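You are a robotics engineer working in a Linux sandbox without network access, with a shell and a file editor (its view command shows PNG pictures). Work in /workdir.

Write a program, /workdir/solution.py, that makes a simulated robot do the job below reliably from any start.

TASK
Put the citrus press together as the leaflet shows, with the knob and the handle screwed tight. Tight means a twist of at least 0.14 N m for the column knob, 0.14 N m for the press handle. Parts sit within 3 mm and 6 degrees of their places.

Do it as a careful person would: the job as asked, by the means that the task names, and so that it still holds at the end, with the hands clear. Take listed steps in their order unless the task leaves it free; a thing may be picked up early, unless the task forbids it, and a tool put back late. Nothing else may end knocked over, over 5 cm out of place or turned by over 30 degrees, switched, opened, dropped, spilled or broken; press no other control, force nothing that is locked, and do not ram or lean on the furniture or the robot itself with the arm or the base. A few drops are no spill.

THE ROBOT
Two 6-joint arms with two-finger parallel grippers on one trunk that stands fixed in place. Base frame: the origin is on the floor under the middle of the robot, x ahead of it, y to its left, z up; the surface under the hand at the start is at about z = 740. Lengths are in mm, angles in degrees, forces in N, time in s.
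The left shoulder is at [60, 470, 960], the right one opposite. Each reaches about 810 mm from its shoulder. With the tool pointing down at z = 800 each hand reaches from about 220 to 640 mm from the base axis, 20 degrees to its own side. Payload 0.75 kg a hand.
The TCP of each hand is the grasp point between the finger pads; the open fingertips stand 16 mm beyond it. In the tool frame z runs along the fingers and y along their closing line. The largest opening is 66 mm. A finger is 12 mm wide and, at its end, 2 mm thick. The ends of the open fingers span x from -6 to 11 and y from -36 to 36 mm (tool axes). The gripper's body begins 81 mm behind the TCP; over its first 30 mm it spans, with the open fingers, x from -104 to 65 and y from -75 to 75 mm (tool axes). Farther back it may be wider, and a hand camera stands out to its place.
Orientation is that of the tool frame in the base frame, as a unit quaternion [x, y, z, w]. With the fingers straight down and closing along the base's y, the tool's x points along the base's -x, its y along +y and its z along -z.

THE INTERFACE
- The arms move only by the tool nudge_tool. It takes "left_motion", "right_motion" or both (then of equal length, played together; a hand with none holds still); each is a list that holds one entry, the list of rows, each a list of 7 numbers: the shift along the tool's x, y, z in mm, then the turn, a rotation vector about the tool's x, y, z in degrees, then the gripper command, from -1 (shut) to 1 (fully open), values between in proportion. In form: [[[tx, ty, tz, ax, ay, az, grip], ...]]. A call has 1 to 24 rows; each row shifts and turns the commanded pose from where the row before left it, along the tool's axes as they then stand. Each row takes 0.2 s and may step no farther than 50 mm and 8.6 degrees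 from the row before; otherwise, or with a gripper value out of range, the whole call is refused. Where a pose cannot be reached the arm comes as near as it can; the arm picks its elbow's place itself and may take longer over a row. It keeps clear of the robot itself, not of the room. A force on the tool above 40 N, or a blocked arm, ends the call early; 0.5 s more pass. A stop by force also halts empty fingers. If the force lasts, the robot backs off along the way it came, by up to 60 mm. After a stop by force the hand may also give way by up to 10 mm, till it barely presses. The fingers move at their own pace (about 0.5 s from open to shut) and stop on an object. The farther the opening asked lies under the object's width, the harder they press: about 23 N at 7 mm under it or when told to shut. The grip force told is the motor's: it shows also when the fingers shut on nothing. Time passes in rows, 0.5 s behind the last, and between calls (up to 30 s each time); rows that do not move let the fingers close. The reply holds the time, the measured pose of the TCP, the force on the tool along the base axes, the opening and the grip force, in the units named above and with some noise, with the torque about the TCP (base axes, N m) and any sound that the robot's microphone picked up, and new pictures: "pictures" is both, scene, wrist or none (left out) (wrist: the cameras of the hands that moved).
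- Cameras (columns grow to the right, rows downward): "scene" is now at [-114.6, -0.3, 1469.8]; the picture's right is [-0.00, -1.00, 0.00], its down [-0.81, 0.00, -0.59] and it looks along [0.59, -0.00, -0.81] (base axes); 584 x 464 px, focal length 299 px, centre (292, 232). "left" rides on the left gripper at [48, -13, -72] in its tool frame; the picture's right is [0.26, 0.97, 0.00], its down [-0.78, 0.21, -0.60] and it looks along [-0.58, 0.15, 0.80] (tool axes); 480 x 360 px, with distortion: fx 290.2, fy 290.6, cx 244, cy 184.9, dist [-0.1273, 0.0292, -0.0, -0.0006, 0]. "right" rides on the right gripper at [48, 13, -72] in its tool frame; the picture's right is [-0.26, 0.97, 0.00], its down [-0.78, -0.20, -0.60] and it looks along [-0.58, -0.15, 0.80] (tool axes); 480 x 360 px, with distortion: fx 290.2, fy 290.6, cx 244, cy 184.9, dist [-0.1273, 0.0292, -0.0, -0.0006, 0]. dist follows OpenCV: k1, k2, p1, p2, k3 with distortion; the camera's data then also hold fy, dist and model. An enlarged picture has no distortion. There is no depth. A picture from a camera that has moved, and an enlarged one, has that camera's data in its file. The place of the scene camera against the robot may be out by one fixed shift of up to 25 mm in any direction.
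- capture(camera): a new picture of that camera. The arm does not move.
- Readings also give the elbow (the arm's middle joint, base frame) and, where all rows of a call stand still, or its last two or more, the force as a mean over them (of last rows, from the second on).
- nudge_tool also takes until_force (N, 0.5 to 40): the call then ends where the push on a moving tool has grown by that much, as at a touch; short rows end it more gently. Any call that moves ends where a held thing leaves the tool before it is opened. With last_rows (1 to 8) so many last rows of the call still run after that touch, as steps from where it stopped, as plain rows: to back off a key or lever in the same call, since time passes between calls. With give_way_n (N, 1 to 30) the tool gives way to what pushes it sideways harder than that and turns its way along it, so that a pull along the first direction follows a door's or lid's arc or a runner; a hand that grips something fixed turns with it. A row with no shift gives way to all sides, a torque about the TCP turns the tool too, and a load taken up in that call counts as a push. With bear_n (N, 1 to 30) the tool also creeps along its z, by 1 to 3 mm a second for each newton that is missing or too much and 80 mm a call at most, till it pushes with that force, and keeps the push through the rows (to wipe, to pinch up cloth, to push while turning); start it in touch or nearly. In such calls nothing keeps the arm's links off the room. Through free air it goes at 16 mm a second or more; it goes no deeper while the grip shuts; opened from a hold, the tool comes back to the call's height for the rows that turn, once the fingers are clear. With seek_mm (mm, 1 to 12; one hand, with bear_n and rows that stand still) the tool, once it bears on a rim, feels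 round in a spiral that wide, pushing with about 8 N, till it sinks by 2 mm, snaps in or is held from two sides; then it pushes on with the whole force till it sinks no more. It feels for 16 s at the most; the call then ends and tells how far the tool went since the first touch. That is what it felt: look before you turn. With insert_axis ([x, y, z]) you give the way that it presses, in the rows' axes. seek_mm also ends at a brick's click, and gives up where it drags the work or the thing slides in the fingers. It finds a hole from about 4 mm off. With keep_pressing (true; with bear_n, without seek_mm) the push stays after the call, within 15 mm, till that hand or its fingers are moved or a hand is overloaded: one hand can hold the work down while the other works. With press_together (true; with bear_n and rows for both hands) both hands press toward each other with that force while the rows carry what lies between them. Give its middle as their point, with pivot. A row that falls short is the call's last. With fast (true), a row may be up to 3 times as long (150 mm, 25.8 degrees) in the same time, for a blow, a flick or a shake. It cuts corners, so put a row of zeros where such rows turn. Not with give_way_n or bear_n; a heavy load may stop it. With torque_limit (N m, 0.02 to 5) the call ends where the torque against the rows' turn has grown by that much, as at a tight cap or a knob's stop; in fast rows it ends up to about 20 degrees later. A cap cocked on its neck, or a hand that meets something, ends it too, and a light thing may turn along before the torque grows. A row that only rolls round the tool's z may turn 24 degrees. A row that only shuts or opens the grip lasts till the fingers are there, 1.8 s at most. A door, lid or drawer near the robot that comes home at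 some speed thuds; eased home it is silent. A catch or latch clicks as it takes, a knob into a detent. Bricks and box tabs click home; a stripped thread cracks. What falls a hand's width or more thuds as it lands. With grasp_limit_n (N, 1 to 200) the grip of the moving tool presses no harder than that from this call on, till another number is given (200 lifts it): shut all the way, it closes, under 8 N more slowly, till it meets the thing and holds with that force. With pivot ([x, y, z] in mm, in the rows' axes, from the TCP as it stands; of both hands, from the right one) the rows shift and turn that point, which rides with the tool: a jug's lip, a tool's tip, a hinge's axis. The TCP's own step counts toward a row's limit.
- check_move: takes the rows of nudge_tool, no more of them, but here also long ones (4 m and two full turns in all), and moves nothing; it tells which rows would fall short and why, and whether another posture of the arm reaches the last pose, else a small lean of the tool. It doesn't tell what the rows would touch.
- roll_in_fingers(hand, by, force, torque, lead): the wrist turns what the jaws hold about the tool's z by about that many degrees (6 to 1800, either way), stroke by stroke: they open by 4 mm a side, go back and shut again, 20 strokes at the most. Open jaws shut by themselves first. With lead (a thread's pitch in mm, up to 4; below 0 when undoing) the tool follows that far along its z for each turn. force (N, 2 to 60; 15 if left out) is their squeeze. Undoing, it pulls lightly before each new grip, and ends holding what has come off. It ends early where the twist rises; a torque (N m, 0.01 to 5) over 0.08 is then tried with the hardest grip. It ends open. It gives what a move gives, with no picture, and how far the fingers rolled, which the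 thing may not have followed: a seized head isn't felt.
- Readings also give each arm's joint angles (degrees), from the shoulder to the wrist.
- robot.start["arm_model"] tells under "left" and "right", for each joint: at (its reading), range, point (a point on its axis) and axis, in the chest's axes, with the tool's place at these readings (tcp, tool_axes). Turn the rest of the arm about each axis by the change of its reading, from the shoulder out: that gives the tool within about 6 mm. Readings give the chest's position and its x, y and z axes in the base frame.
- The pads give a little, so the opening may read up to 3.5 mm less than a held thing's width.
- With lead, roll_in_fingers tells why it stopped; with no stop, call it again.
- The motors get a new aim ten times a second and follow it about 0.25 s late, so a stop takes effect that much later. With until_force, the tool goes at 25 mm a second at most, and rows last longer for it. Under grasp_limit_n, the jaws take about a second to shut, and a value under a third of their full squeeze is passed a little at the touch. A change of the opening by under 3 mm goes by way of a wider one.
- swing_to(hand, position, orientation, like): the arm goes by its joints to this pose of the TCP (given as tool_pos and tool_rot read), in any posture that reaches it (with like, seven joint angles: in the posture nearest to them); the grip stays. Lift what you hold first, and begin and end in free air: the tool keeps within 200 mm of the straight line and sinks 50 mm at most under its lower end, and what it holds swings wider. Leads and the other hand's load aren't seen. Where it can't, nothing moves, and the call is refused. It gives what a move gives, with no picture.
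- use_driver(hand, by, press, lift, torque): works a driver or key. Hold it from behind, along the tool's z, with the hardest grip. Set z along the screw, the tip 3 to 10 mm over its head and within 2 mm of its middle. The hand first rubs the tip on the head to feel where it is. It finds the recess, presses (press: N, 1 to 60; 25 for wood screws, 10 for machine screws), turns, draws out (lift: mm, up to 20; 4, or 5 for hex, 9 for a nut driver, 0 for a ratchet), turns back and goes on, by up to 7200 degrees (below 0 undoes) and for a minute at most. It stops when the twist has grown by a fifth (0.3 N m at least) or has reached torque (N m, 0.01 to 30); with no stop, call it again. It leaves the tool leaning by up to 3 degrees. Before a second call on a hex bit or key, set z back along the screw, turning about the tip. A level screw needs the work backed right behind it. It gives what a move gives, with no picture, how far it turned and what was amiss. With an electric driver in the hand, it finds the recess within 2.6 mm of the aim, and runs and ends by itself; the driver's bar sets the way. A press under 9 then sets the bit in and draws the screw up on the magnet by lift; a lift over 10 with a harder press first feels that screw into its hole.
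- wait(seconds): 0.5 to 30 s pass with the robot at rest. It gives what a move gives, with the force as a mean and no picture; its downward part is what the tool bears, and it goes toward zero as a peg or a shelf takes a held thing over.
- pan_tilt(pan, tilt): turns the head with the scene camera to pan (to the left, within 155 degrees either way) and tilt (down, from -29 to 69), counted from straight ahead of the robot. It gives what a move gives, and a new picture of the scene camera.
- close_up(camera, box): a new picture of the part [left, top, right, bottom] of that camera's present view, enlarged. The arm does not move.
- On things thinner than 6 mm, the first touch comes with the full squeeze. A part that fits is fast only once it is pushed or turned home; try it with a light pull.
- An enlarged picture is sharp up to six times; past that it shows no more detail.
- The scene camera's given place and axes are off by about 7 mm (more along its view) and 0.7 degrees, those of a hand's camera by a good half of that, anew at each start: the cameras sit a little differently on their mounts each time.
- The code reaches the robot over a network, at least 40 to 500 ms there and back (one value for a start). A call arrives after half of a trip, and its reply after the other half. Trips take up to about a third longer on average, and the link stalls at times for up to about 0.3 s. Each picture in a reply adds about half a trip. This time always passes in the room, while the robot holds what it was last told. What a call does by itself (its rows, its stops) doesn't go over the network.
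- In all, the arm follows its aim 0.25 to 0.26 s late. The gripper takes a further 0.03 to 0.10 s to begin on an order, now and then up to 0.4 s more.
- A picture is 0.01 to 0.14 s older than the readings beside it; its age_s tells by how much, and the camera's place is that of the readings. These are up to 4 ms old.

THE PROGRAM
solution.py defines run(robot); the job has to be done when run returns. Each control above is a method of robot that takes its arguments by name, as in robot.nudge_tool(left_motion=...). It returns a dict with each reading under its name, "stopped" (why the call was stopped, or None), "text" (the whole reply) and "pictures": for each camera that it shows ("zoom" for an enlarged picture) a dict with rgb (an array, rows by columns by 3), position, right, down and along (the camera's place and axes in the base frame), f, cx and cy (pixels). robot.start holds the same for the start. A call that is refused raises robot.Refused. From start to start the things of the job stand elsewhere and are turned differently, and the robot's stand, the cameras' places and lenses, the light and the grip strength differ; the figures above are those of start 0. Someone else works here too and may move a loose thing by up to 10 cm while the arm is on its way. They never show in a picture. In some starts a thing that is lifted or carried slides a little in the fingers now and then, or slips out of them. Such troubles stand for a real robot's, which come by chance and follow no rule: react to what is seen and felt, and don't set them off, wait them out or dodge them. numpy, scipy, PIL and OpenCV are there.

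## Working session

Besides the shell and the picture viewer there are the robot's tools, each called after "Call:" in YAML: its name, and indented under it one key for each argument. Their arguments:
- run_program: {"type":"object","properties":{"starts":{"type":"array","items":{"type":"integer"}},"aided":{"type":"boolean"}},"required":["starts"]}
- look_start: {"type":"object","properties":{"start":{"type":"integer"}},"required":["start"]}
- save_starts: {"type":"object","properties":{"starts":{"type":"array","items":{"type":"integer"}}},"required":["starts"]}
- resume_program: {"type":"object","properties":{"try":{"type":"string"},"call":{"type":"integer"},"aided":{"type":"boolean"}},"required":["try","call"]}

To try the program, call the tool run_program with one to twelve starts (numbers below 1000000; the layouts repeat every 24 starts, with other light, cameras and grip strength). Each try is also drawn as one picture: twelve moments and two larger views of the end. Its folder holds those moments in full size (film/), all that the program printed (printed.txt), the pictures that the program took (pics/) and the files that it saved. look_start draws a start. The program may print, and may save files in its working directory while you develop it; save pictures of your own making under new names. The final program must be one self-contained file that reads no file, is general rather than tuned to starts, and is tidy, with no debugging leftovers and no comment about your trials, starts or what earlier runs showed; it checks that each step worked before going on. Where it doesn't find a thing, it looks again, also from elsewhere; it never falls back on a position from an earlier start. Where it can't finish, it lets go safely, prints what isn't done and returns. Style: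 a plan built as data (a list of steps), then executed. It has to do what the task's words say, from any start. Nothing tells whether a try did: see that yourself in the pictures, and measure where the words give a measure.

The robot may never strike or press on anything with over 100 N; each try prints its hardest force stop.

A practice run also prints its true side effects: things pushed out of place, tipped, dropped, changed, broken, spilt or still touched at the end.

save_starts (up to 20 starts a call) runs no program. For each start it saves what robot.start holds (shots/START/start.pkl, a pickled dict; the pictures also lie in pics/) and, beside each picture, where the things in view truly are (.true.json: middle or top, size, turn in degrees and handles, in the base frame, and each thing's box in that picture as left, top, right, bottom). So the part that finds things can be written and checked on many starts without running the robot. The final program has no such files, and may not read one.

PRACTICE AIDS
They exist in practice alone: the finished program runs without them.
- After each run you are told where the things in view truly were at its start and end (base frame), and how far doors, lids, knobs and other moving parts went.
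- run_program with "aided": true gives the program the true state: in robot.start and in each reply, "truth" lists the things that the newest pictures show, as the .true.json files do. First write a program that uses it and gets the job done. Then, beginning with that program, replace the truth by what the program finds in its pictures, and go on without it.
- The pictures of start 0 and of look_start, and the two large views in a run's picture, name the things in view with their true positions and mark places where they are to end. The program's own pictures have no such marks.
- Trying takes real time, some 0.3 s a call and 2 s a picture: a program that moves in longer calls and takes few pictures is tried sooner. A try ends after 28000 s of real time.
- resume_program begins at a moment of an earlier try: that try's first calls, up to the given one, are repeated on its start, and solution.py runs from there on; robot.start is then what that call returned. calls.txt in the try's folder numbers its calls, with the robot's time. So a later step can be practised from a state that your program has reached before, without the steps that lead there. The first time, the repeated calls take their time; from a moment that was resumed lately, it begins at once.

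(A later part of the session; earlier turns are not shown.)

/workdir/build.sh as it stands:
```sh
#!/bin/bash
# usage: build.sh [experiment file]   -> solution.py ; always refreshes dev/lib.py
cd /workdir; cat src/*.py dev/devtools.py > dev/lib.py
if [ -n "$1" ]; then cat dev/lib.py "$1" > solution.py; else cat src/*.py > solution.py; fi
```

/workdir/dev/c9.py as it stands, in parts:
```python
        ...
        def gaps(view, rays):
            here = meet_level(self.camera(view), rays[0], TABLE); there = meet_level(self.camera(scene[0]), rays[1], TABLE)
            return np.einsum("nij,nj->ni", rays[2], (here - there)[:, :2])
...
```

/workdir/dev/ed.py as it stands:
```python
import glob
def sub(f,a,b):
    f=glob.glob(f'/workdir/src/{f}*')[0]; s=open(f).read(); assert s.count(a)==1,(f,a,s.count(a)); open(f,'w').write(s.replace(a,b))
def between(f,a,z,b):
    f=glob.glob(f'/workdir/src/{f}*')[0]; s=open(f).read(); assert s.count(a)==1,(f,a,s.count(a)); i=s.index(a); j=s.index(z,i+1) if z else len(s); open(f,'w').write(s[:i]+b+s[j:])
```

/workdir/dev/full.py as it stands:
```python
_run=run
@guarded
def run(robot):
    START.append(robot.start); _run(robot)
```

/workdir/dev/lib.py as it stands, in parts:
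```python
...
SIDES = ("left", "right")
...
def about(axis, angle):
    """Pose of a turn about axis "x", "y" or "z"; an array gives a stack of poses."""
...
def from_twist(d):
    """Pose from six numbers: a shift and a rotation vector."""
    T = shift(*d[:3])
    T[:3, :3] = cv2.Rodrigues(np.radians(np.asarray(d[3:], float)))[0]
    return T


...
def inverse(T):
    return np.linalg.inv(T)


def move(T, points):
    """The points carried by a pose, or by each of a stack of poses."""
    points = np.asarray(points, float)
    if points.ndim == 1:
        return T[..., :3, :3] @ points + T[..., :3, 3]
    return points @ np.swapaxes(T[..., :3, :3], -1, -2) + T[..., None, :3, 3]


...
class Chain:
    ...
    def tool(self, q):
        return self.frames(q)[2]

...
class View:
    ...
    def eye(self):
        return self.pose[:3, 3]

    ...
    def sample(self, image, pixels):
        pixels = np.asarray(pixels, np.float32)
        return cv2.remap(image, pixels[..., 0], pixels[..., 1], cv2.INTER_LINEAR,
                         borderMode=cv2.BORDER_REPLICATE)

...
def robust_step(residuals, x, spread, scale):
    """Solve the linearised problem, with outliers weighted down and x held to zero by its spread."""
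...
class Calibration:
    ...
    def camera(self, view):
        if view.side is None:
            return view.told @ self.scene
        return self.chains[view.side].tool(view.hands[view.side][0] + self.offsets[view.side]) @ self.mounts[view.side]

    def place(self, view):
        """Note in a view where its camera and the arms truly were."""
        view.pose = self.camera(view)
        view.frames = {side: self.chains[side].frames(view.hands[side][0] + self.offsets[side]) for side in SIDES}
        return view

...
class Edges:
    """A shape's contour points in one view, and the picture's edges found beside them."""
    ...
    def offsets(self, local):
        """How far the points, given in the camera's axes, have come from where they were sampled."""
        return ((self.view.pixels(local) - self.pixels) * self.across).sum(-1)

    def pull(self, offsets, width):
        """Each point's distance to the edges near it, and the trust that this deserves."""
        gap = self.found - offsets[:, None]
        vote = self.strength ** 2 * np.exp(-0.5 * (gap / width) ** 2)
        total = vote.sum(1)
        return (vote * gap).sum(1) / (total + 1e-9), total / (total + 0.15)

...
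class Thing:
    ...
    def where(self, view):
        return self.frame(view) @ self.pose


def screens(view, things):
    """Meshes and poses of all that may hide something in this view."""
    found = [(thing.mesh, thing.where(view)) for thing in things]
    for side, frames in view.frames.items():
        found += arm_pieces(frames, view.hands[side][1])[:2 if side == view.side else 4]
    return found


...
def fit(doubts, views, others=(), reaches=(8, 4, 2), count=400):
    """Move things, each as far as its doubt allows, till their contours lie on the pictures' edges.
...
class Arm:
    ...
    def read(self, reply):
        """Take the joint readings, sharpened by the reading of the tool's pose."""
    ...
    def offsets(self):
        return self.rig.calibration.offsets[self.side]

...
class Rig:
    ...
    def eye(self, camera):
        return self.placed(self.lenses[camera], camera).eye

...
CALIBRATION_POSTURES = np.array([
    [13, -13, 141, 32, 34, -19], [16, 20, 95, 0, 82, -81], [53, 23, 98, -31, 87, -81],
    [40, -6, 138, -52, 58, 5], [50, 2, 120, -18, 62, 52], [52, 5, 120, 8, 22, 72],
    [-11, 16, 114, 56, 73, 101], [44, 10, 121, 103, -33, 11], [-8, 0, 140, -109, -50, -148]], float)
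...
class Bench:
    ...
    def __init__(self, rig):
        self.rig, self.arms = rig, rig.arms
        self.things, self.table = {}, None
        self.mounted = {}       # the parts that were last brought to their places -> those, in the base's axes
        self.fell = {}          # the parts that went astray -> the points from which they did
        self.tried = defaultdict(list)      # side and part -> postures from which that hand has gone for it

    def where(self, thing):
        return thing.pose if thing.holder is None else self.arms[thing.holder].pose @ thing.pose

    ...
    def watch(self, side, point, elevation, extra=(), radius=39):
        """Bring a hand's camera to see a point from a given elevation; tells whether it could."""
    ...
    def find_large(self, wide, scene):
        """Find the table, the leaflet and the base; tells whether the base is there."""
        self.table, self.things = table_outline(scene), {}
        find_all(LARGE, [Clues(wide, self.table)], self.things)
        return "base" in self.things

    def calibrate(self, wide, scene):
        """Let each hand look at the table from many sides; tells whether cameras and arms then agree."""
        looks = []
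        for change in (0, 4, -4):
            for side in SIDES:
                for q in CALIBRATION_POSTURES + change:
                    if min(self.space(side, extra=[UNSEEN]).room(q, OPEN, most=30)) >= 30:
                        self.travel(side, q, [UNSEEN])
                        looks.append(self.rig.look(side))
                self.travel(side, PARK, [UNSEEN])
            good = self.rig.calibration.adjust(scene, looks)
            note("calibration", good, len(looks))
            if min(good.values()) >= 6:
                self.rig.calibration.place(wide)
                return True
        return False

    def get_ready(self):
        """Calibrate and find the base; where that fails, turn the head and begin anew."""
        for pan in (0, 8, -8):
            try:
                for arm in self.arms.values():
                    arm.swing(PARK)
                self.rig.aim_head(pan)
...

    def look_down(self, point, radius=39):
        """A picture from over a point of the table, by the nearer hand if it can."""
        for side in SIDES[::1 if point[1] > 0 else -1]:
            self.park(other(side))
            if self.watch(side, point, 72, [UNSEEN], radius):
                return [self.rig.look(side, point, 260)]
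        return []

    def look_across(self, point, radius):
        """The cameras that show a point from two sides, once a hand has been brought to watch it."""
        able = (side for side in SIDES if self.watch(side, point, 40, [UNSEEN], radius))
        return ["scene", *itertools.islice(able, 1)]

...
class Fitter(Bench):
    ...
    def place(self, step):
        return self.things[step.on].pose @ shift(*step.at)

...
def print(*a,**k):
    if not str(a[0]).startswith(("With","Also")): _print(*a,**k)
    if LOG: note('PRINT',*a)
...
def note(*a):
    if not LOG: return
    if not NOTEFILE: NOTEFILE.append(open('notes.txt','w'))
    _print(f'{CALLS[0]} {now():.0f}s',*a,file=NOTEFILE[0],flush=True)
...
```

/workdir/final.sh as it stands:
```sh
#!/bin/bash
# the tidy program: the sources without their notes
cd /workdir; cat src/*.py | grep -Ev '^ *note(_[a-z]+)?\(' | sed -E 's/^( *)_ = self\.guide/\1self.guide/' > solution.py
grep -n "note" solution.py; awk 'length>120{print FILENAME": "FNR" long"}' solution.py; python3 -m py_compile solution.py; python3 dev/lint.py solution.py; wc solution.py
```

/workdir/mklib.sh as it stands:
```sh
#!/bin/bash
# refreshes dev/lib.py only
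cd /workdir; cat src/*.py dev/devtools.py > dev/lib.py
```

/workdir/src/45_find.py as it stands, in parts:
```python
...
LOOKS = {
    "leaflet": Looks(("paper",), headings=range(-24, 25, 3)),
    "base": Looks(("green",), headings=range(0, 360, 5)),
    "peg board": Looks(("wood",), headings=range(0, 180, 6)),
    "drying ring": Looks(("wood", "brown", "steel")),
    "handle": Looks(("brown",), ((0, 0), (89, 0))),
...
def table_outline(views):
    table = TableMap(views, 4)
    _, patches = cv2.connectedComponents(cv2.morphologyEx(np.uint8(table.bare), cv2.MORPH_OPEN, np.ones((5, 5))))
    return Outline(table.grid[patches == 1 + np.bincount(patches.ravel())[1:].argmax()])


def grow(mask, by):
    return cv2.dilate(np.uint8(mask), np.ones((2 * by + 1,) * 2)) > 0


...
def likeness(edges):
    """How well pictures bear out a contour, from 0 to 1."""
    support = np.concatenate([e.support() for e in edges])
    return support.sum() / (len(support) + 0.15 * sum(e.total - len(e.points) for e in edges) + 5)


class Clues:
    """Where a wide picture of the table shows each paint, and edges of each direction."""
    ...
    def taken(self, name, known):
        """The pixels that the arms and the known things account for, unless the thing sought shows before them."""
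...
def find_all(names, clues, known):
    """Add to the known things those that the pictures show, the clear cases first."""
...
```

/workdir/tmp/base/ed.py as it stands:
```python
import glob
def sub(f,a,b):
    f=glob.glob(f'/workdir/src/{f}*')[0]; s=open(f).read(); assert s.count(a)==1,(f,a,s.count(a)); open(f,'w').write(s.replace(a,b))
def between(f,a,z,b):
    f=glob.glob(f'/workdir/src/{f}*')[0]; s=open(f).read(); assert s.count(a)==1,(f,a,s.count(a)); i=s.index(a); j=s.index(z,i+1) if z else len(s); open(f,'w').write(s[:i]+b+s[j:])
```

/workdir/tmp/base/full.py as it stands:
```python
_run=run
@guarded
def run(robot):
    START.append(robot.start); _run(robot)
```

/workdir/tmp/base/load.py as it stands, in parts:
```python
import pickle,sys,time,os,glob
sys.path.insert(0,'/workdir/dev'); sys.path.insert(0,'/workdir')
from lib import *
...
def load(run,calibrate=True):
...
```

```bash
cd /workdir && diff -r src tmp/bak/src_040 && cat > tmp/edit1.py <<'E'
import sys; sys.path.insert(0,'/workdir/dev')
from ed import *
s=open('/workdir/src/45_find.py').read().rstrip('\n')+'\n'
s+='''

# ---------------------------------------------------------------- calibration of a camera that shows no veins

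def rough_gaps(clues, contours, reach=50):
    """How far the points of some contours lie from their edges, when all are turned and shifted together."""
    view, most = clues.view, -1
    edges = np.where(grow(clues.taken("base", []), 9), 0.2, clues.edges)
    edges = np.pad(edges, [(0, 0), *[(2 * reach,) * 2] * 2], constant_values=0.2)
    pixels, across = np.concatenate([(e.pixels, e.across) for e in contours], axis=1)
    ways = np.round(np.arctan2(*across.T[::-1]) * clues.WAYS / np.pi).astype(int) % clues.WAYS
    for turn in about("z", np.arange(-7.5, 8, 1.5))[:, :2, :2]:
        column, row = np.round((pixels - view.centre) @ turn.T + view.centre + reach).astype(int).T
        score = sliding_window_view(edges, (2 * reach + 1,) * 2, (1, 2))[ways, row, column, ::2, ::2].mean(0)
        if score.max() > most:
            most, change, offset = score.max(), turn - np.eye(2), 2 * np.argwhere(score == score.max())[0, ::-1] - reach
    return [(((e.pixels - view.centre) @ change.T + offset) * e.across).sum(1) for e in contours]


def glare(edges, gaps):
    """For each point, the side of its edge that is burnt out; the edge seems to have given way to it."""
    beside = edges.pixels[:, None] + (gaps[:, None] + [-3, 3])[..., None] * edges.across[:, None]
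    return (edges.view.sample(edges.view.light, beside).min(-1) > 0.9) @ np.array([-1, 1])


def align(calibration, side, views, things, table):
    """Calibrate one arm by the contours of the things; tells in how many of its pictures they then fit."""
    own = 6 + 17 * SIDES.index(side) + np.arange(17)
    spread = np.concatenate([calibration.SPREAD[own], [1], np.tile([2, 2, 0.6, 0.6, 0.6, 2], len(things))])

    def assume(x):
        """Take the arm's errors; then come the width of the glare and the things' shifts, whose poses it returns."""
        errors = calibration.errors.copy()
        errors[own] = x[:17]
        calibration.assume(errors)
        return [thing.pose @ from_twist(twist) for thing, twist in zip(things, x[18:].reshape(-1, 6))]

    def residuals(x):
        poses, backs = assume(x), {view: inverse(calibration.camera(view)) for view in views}
        return np.concatenate([0.3 * trust * (e.offsets(move(backs[e.view] @ poses[k], e.points)) - gap - x[17] * white)
                               for k, e, gap, trust, white in marks])

    guess = np.zeros(len(spread))
    for reach in (0, 0, 12, 8, 5, 3, 2):
        placed, marks, fitting = assume(guess), [], 0
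        for view in map(calibration.place, [view for view in views if view.side == side or 0 < reach < 6]):
            found = {k: Edges(view, view.pose, thing.mesh, placed[k], screens(view, {*things} - {thing}), reach, 150)
                     for k, thing in enumerate(things)}
            found = {k: e for k, e in found.items() if len(e.points)}
            if found:
                pulls = ([e.pull(np.zeros(len(e.points)), reach / 2) for e in found.values()] if reach else
                         [(gap, 1) for gap in rough_gaps(Clues(view, table), found.values())])
                marks += [(k, e, gap, trust, glare(e, gap)) for (k, e), (gap, trust) in zip(found.items(), pulls)]
                fitting += view.side == side and likeness(found.values()) > 0.33
        guess = robust_step(residuals, guess, spread, 0.09 * (reach or 10))
    assume(guess)
    return fitting


'''
open('/workdir/src/45_find.py','w').write(s)
sub('60','''            if min(good.values()) >= 6:
                self.rig.calibration.place(wide)
                return True
''','''            self.rig.calibration.place(wide)
            self.dazzled = [side for side in SIDES if good[side] < 6]
            if change and len(self.dazzled) == 1 and self.find_large(wide, scene):
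                find_all(LOOKS, [Clues(view, self.table) for view in scene], self.things)
                things, side = list(self.things.values()), self.dazzled[0]
                good[side] = align(self.rig.calibration, side, scene + looks, things, self.table) // 2
                note("aligned", good, self.rig.calibration.errors)
            if min(good.values()) >= 6:
                return True
''')
sub('60','''        self.tried = defaultdict(list) ''','''        self.dazzled = []       # the hands whose cameras show the table without its veins
        self.tried = defaultdict(list) ''')
sub('60','''    def look_down(self''','''    def watchers(self, sides):
        """The hands in the given order, but one with a dazzled camera last."""
        return sorted(sides, key=self.dazzled.count)

    def look_down(self''')
sub('60','for side in SIDES[::1 if point[1] > 0 else -1]:','for side in self.watchers(SIDES[::1 if point[1] > 0 else -1]):')
sub('60','(side for side in SIDES if self.watch(side, point, 40','(side for side in self.watchers(SIDES) if self.watch(side, point, 40')
E
python3 tmp/edit1.py && ./mklib.sh && cd dev && cat > c13.py <<'E'
from c9 import *
for start in map(int,sys.argv[1:]):
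    cal,ref,scene,looks,things,side=pickle.load(open(f'/workdir/tmp/al{start}.pkl','rb')); t=time.time()
    n=align(cal,side,scene+looks,list(things.values()),table_outline(scene)); print(start,n,cal.errors[23:],time.time()-t)
    if ref:
        G=ref.camera(scene[0])@inverse(cal.camera(scene[0]))
        d=np.array([(G@cal.chains[side].tool(q+cal.offsets[side])-ref.chains[side].tool(q+ref.offsets[side]))[:3,3] for q in CALIBRATION_POSTURES]); print(d.mean(0),d.std(0))
    th=list(things.values())
    print(np.array([likeness([Edges(v,v.pose,t.mesh,t.pose,screens(v,{*th}-{t}),2,150) for t in th]) for v in map(cal.place,looks) if v.side==side]))
E
export OMP_NUM_THREADS=1 OPENBLAS_NUM_THREADS=1; python3 c13.py 129 120 > ../tmp/a1.txt 2>&1 & python3 c13.py 121 123 125 > ../tmp/a2.txt 2>&1; wait; cat ../tmp/a1.txt ../tmp/a2.txt
```

```text
129 8 [ 0.89  0.36  0.25 -0.52 -2.37 -1.61  0.34  0.82  0.88  0.09 -0.17 -0.18 -2.57 -2.28 -0.14 -0.17 -0.54] 7.11099648475647
[0.46 0.38 0.29 0.48 0.37 0.33 0.35 0.42 0.43]
120 9 [-0.39 -0.27  0.35  3.05 -0.84 -1.36  1.47  1.31 -2.93 -0.02 -0.03 -0.09  9.34 -2.61  0.46  0.14 -0.04] 7.396693468093872
[-1.13  0.69  0.47] [0.13 0.05 0.28]
[0.56 0.57 0.44 0.54 0.55 0.57 0.55 0.59 0.54]
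121 9 [-0.21 -0.25 -0.35  1.88  2.   -0.82 -0.17  1.89 -2.07  0.23  0.13  0.07 -0.24 -0.28 -1.31  0.23  0.37] 6.565059185028076
[0.09 0.29 0.53] [0.07 0.17 0.17]
[0.52 0.55 0.57 0.59 0.56 0.51 0.59 0.6  0.66]
123 9 [ 0.89  0.04 -0.1  -2.09  1.12  1.68  1.08  1.47 -2.52  0.13 -0.41 -0.27 -4.94  2.73 -0.2  -0.19  0.09] 7.370399475097656
[-1.09  0.7   2.41] [0.13 0.07 0.24]
[0.44 0.46 0.48 0.43 0.47 0.5  0.36 0.53 0.5 ]
125 9 [ 1.46 -0.25  0.44 -4.67  0.69 -2.02 -4.35 -1.48 -0.85  0.49  0.    0.    0.01  0.52  0.3  -0.47 -0.06] 7.5310235023498535
[-0.25 -0.3   1.02] [0.04 0.07 0.08]
[0.61 0.61 0.68 0.68 0.65 0.7  0.63 0.59 0.62]
```

```bash
cd /workdir && sed -i 's/likeness(found.values()) > 0.33/likeness(found.values()) > 0.28/' src/45_find.py && ./build.sh dev/full.py && python3 -m py_compile solution.py
```

```text
(no output)
```

Call:
run_program:
  starts: [129]
  aided: true

```text
start 129: the program ran to its end; ended at 2859 s after 1512 calls; force stops 0; side effects: none; picture: runs/043_start129/film.png
truly, at the start (base frame, mm): press base middle [451.0, 120.0, 874.0], turned -90.0 degrees; juice cup middle [298.0, 41.0, 768.0], turned -66.0 degrees; spacer sleeve middle [564.0, 240.0, 785.0], turned 105.0 degrees; ring bracket middle [379.0, 298.0, 754.0], turned 116.0 degrees; juice funnel middle [388.0, -159.0, 770.0], turned 77.0 degrees; strainer cone middle [466.0, -31.0, 761.0], turned 78.0 degrees; coil spring middle [599.0, 307.0, 777.0], turned -36.0 degrees; press head middle [431.0, 479.0, 768.0], turned -63.0 degrees; column knob middle [528.0, -316.0, 754.0], turned 129.0 degrees; press handle middle [546.0, -164.0, 789.0], turned -170.0 degrees; drying ring middle [388.0, -159.0, 760.0], turned 77.0 degrees; peg board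 middle [498.0, -175.0, 751.0], turned -89.0 degrees; leaflet middle [681.0, -149.0, 873.0], turned -89.0 degrees
truly, at the end (base frame, mm): press base middle [451.0, 120.0, 874.0], turned -90.0 degrees; juice cup middle [417.0, 119.0, 784.0], turned -51.0 degrees; ring bracket middle [450.0, 121.0, 859.0], turned -90.0 degrees; juice funnel middle [416.0, 120.0, 844.0], turned 9.0 degrees; strainer cone middle [416.0, 120.0, 878.0], turned 110.0 degrees; coil spring middle [511.0, 120.0, 912.0], turned 23.0 degrees; press head middle [454.0, 120.0, 977.0], turned -90.0 degrees; column knob middle [511.0, 120.0, 1011.0], turned 158.0 degrees; press handle middle [425.0, 119.0, 1042.0], turned 150.0 degrees; yellow bitters bottle middle [273.0, -760.0, 807.0], turned 6.0 degrees; green bitters bottle middle [363.0, -760.0, 807.0], turned -6.0 degrees; red bitters bottle middle [273.0, -845.0, 807.0], turned -20.0 degrees; purple bitters bottle middle [363.0, -845.0, 807.0], turned 20.0 degrees
The press is put together.
```

```bash
cd /workdir && cp solution.py tmp/bak/dev_043.py && ./final.sh; cp solution.py tmp/bak/solution_044.py; cp tmp/bak/solution_040.py solution.py; rm -rf tmp/bak/src_044; cp -r src tmp/bak/src_044; diff tmp/bak/solution_040.py tmp/bak/solution_044.py; R=runs/043_start129; ls -la --time-style=full-iso $R | grep -v fit_ | head -20; cat $R/printed.txt; grep -E "calibration|aligned|PRINT|twists|survey|!!|REFUSED" $R/notes.txt | cut -c1-230; tail -5 $R/notes.txt | cut -c1-400; cat dev/endpos.py
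```

```text
1210:        """The view with the arms' state noted and its camera's true pose."""
unused local patch in adjust
unused local search in adjust
unused local tolerance in adjust
unused local table in adjust
unused local good in adjust
unused local x in lathe
unused local a in lathe
unused local outline in slab
unused local centre in slab
unused local height in slab
unused local sections in finger
unused local k in finger
unused local gap in arm_pieces
unused local reach in find_edges
unused local step in spots
unused local traits in __init__
unused local rest in find
unused local change in rough_gaps
unused local offset in rough_gaps
unused local placed in align
unused local poses in residuals
unused local backs in residuals
unused local gap in finger_points
unused local part in free
unused local at in tools
unused local rests in free_stances
unused local cost in free_stances
unused local fitness in free_stances
unused local name in others
unused local point in sight
unused local span in sight
unused local arm in mount
unused local arm in screw
unused global finger
unused global run
  2305  13765 115196 solution.py
985a986,1042
> # ---------------------------------------------------------------- calibration of a camera that shows no veins
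> 
> def rough_gaps(clues, contours, reach=50):
>     """How far the points of some contours lie from their edges, when all are turned and shifted together."""
>     view, most = clues.view, -1
>     edges = np.where(grow(clues.taken("base", []), 9), 0.2, clues.edges)
>     edges = np.pad(edges, [(0, 0), *[(2 * reach,) * 2] * 2], constant_values=0.2)
>     pixels, across = np.concatenate([(e.pixels, e.across) for e in contours], axis=1)
>     ways = np.round(np.arctan2(*across.T[::-1]) * clues.WAYS / np.pi).astype(int) % clues.WAYS
>     for turn in about("z", np.arange(-7.5, 8, 1.5))[:, :2, :2]:
>         column, row = np.round((pixels - view.centre) @ turn.T + view.centre + reach).astype(int).T
>         score = sliding_window_view(edges, (2 * reach + 1,) * 2, (1, 2))[ways, row, column, ::2, ::2].mean(0)
>         if score.max() > most:
>             most, change, offset = score.max(), turn - np.eye(2), 2 * np.argwhere(score == score.max())[0, ::-1] - reach
>     return [(((e.pixels - view.centre) @ change.T + offset) * e.across).sum(1) for e in contours]
> 
> 
> def glare(edges, gaps):
>     """For each point, the side of its edge that is burnt out; the edge seems to have given way to it."""
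>     beside = edges.pixels[:, None] + (gaps[:, None] + [-3, 3])[..., None] * edges.across[:, None]
>     return (edges.view.sample(edges.view.light, beside).min(-1) > 0.9) @ np.array([-1, 1])
> 
> 
> def align(calibration, side, views, things, table):
>     """Calibrate one arm by the contours of the things; tells in how many of its pictures they then fit."""
>     own = 6 + 17 * SIDES.index(side) + np.arange(17)
>     spread = np.concatenate([calibration.SPREAD[own], [1], np.tile([2, 2, 0.6, 0.6, 0.6, 2], len(things))])
> 
>     def assume(x):
>         """Take the arm's errors; then come the width of the glare and the things' shifts, whose poses it returns."""
>         errors = calibration.errors.copy()
>         errors[own] = x[:17]
>         calibration.assume(errors)
>         return [thing.pose @ from_twist(twist) for thing, twist in zip(things, x[18:].reshape(-1, 6))]
> 
>     def residuals(x):
>         poses, backs = assume(x), {view: inverse(calibration.camera(view)) for view in views}
>         return np.concatenate([0.3 * trust * (e.offsets(move(backs[e.view] @ poses[k], e.points)) - gap - x[17] * white)
>                                for k, e, gap, trust, white in marks])
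> 
>     guess = np.zeros(len(spread))
>     for reach in (0, 0, 12, 8, 5, 3, 2):
>         placed, marks, fitting = assume(guess), [], 0
>         for view in map(calibration.place, [view for view in views if view.side == side or 0 < reach < 6]):
>             found = {k: Edges(view, view.pose, thing.mesh, placed[k], screens(view, {*things} - {thing}), reach, 150)
>                      for k, thing in enumerate(things)}
>             found = {k: e for k, e in found.items() if len(e.points)}
>             if found:
>                 pulls = ([e.pull(np.zeros(len(e.points)), reach / 2) for e in found.values()] if reach else
>                          [(gap, 1) for gap in rough_gaps(Clues(view, table), found.values())])
>                 marks += [(k, e, gap, trust, glare(e, gap)) for (k, e), (gap, trust) in zip(found.items(), pulls)]
>                 fitting += view.side == side and likeness(found.values()) > 0.28
>         guess = robust_step(residuals, guess, spread, 0.09 * (reach or 10))
>     assume(guess)
>     return fitting
> 
> 
1569a1627
>         self.dazzled = []       # the hands whose cameras show the table without its veins
1654a1713,1718
>             self.rig.calibration.place(wide)
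>             self.dazzled = [side for side in SIDES if good[side] < 6]
>             if change and len(self.dazzled) == 1 and self.find_large(wide, scene):
>                 find_all(LOOKS, [Clues(view, self.table) for view in scene], self.things)
>                 things, side = list(self.things.values()), self.dazzled[0]
>                 good[side] = align(self.rig.calibration, side, scene + looks, things, self.table) // 2
1656d1719
<                 self.rig.calibration.place(wide)
1720a1784,1787
>     def watchers(self, sides):
>         """The hands in the given order, but one with a dazzled camera last."""
>         return sorted(sides, key=self.dazzled.count)
> 
1723c1790
<         for side in SIDES[::1 if point[1] > 0 else -1]:
---
>         for side in self.watchers(SIDES[::1 if point[1] > 0 else -1]):
1731c1798
<         able = (side for side in SIDES if self.watch(side, point, 40, [UNSEEN], radius))
---
>         able = (side for side in self.watchers(SIDES) if self.watch(side, point, 40, [UNSEEN], radius))
total 317416
drwxr-xr-x   4 agent agent     16384 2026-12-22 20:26:26.413519227 +0000 .
drwxr-xr-x 174 agent agent      4096 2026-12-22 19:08:18.916451883 +0000 ..
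-rw-r--r--   1 agent agent     33777 1970-01-01 00:00:00.000000000 +0000 calls.txt
drwxr-xr-x   2 agent agent      4096 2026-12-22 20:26:26.281519221 +0000 film
-rw-r--r--   1 agent agent   1184199 1970-01-01 00:00:00.000000000 +0000 film.png
-rw-r--r--   1 agent agent 264467380 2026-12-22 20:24:24.195632739 +0000 log.stream
-rw-r--r--   1 agent agent     27518 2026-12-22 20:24:24.201514072 +0000 notes.txt
drwxr-xr-x   2 agent agent     36864 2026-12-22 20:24:11.878545259 +0000 pics
-rw-r--r--   1 agent agent        27 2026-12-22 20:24:24.197514072 +0000 printed.txt
-rw-r--r--   1 agent agent    123556 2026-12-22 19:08:18.922976840 +0000 solution.py
-rw-r--r--   1 agent agent   2672829 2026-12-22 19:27:37.227816467 +0000 state_bracket_on.pkl
-rw-r--r--   1 agent agent   2672552 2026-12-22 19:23:09.179689265 +0000 state_cup_on.pkl
-rw-r--r--   1 agent agent   2673352 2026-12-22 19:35:29.390292904 +0000 state_funnel_on++.pkl
-rw-r--r--   1 agent agent   2673273 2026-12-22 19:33:11.939221511 +0000 state_funnel_on+.pkl
-rw-r--r--   1 agent agent   2673106 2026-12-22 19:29:54.699046344 +0000 state_funnel_on.pkl
-rw-r--r--   1 agent agent   2675133 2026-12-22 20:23:05.817853379 +0000 state_handle_down.pkl
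-rw-r--r--   1 agent agent   2674814 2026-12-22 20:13:53.637614619 +0000 state_handle_on.pkl
-rw-r--r--   1 agent agent   2674898 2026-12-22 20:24:15.144326145 +0000 state_handle_tight.pkl
-rw-r--r--   1 agent agent   2674095 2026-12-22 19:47:24.526589259 +0000 state_head_on.pkl
The press is put together.
98 180s calibration {'left': 9, 'right': 0} 18
98 180s calibration {'left': 9, 'right': 0} 18
98 180s aligned {'left': 9, 'right': np.int64(4)} [  9.3  19.9 -27.9  -0.   -0.3   0.1  -1.2   0.2  -0.    2.6   2.3   1.2   0.9   2.    1.4   0.1   0.1  -0.    0.8   0.2   0.7  -0.2  -0.    0.8   0.4   0.2  -0.5  -2.4  -1.6  -0.4
188 380s calibration {'left': 17, 'right': 0} 36
188 380s aligned {'left': 17, 'right': np.int64(8)} [  8.2  22.4 -29.8  -0.   -0.1   0.3  -0.9  -0.    0.1   2.6   2.3   1.3   0.9   2.1   1.2   0.1   0.   -0.    0.8   0.2   0.5  -0.1   0.    0.6   0.3   0.2  -0.5  -2.4  -1.6  -0
192 409s survey leaf64 base75 peg 69 dryi61 hand85 brac84 head74 slee78 funn78 stra85 cup77 spri64 knob76 missing [] cpu 71 real 478
273 548s survey leaf64 base75 peg 69 dryi61 hand85 brac84 head74 funn78 stra85 cup77 spri64 knob76 missing [] cpu 81 real 699
290 583s PRINT With the cup: the cup is not where it was.
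299 595s survey leaf64 base75 peg 69 dryi61 hand85 brac84 head74 funn78 stra85 spri64 knob76 cup77 missing [] cpu 88 real 751
374 713s survey leaf64 base75 peg 69 dryi61 hand85 brac84 head74 funn78 stra85 spri64 knob76 missing [] cpu 98 real 919
471 857s survey leaf64 base75 peg 69 dryi61 hand85 head74 funn78 stra85 spri64 knob76 missing [] cpu 110 real 1141
485 878s survey leaf64 base75 peg 69 dryi61 hand85 head74 funn78 stra85 spri64 knob76 missing [] cpu 115 real 1173
543 971s survey leaf64 base75 peg 69 dryi61 hand85 head74 stra85 spri64 knob76 missing [] cpu 125 real 1309
572 1037s !! nudge_tool stopped in row 10 (left hand): the held thing left the tool; the commanded pose is now the measured one None
572 1037s PRINT With the strainer: the left arm stopped: stopped in row 10 (left hand): the held thing left the tool; the commanded pose is now the measured one.
579 1044s PRINT Also, the strainer is not in the hand.
588 1060s survey leaf64 base75 peg 69 dryi61 hand85 head74 spri64 knob76 missing [] cpu 135 real 1409
594 1074s PRINT With the strainer: the strainer is not at its place.
602 1083s survey leaf64 base75 peg 69 dryi61 hand85 head74 spri64 knob76 stra82 missing [] cpu 140 real 1441
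616 1116s survey leaf64 base75 peg 69 dryi61 hand85 head74 spri64 knob76 stra82 missing [] cpu 146 real 1478
645 1184s PRINT With the strainer: the strainer is not where it was.
654 1198s survey leaf64 base75 peg 69 dryi61 hand85 head74 spri64 knob76 stra82 missing [] cpu 157 real 1572
668 1228s survey leaf64 base75 peg 69 dryi61 hand85 head74 spri64 knob76 stra82 missing [] cpu 163 real 1616
778 1394s survey leaf64 base75 peg 69 dryi61 hand85 head74 spri64 knob76 missing [] cpu 178 real 1940
848 1509s survey leaf64 base75 peg 69 dryi61 hand85 head74 knob76 missing [] cpu 188 real 2165
921 1618s survey leaf64 base75 peg 69 dryi61 hand85 knob76 missing [] cpu 200 real 2369
964 1684s survey leaf64 base75 peg 69 dryi61 hand85 knob76 missing [] cpu 204 real 2476
978 1709s survey leaf64 base75 peg 69 dryi61 hand85 knob76 missing [] cpu 206 real 2511
1234 2325s twists [29. 37. 50. 27.]
1251 2352s twists [33. 29. -3. 53.]
1267 2373s survey leaf64 base75 peg 69 dryi61 hand85 missing [] cpu 216 real 3779
1484 2814s twists [18. 25. 22. 31.]
1501 2841s twists [25. 28. 27. 33.]
1512 2859s PRINT The press is put together.
1501 2841s twists [25. 28. 27. 33.]
1505 2842s sight handle [ 0.5 -0.3 -0.5  0.3 -0.2 -0. ] moved [ 0.2  0.3 -0.1  1.2] [ 0.1  0.  -0.   0.1] like 57/55/48 34/49/30
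1508 2847s STATE handle_tight
1512 2859s PRINT The press is put together.
1512 2859s END cpu 228 real 4564 rss 484
import numpy as np,sys
# start: base x y yaw | cup | bracket | funnel | strainer | spring | head | knob | handle   (x y z)
Z=[784,859,844.5,878,912,976.5,1011,1042]; X=[34.5,0.3,34.5,34.5,-60.5,-3.7,-60.5,25]; N='cup bra fun str spr hea kno han'.split()
for line in open(sys.argv[1]):
    v=np.array(line.split(),float); a=np.radians(v[3]-90); u=np.array([np.cos(a),np.sin(a)]); P=v[4:].reshape(-1,3)
    d=[np.linalg.norm([*(p[:2]-v[1:3]-x*u),p[2]-z]) for p,x,z in zip(P,X,Z)]
    print(int(v[0]),*[f'{n} {e:.1f}' for n,e in zip(N,d)],'max %.1f'%max(d))
```

View /workdir/runs/043_start129/film.png

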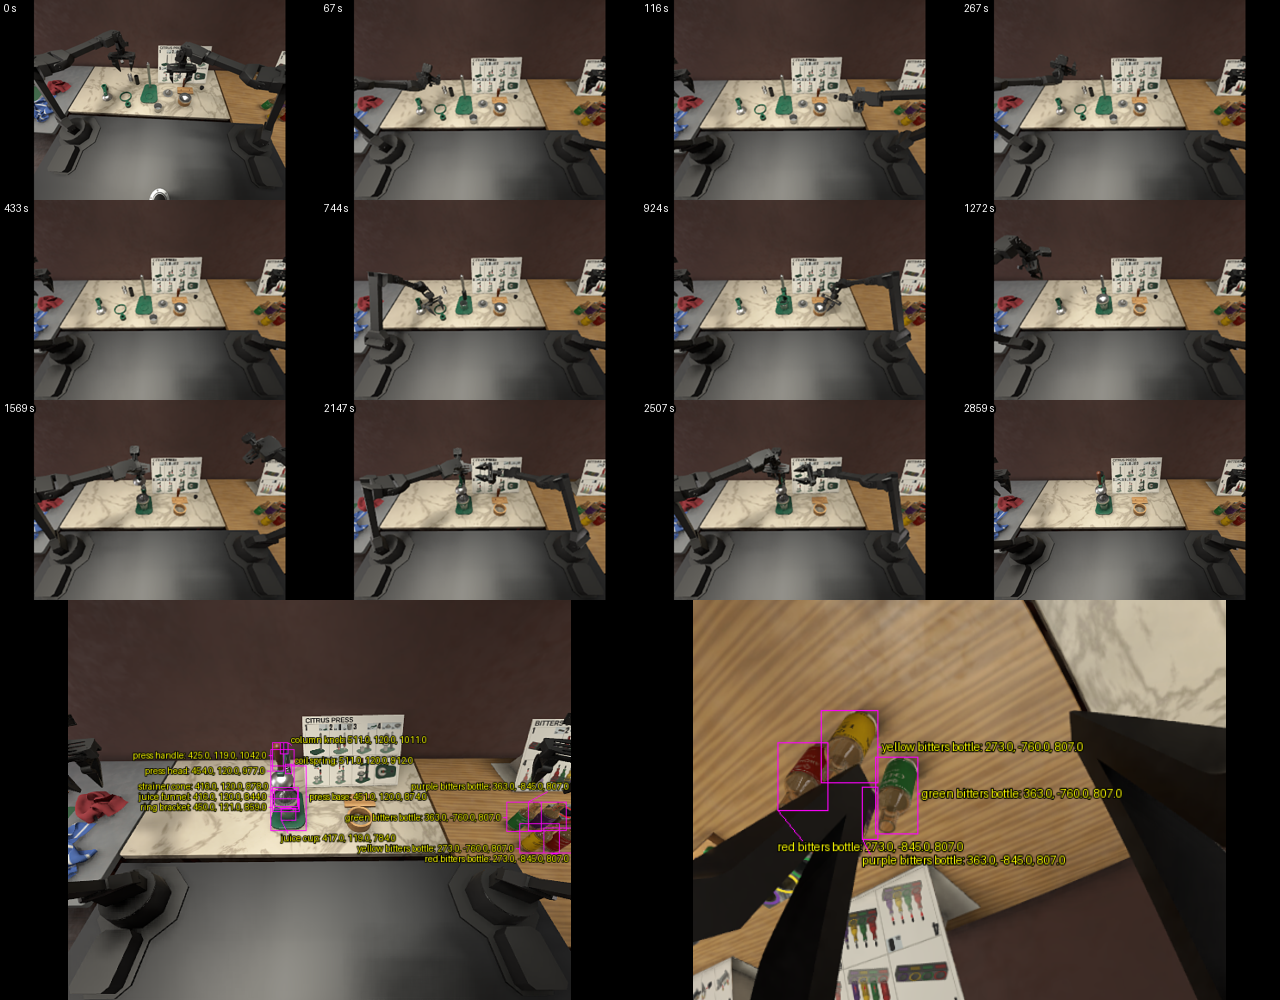

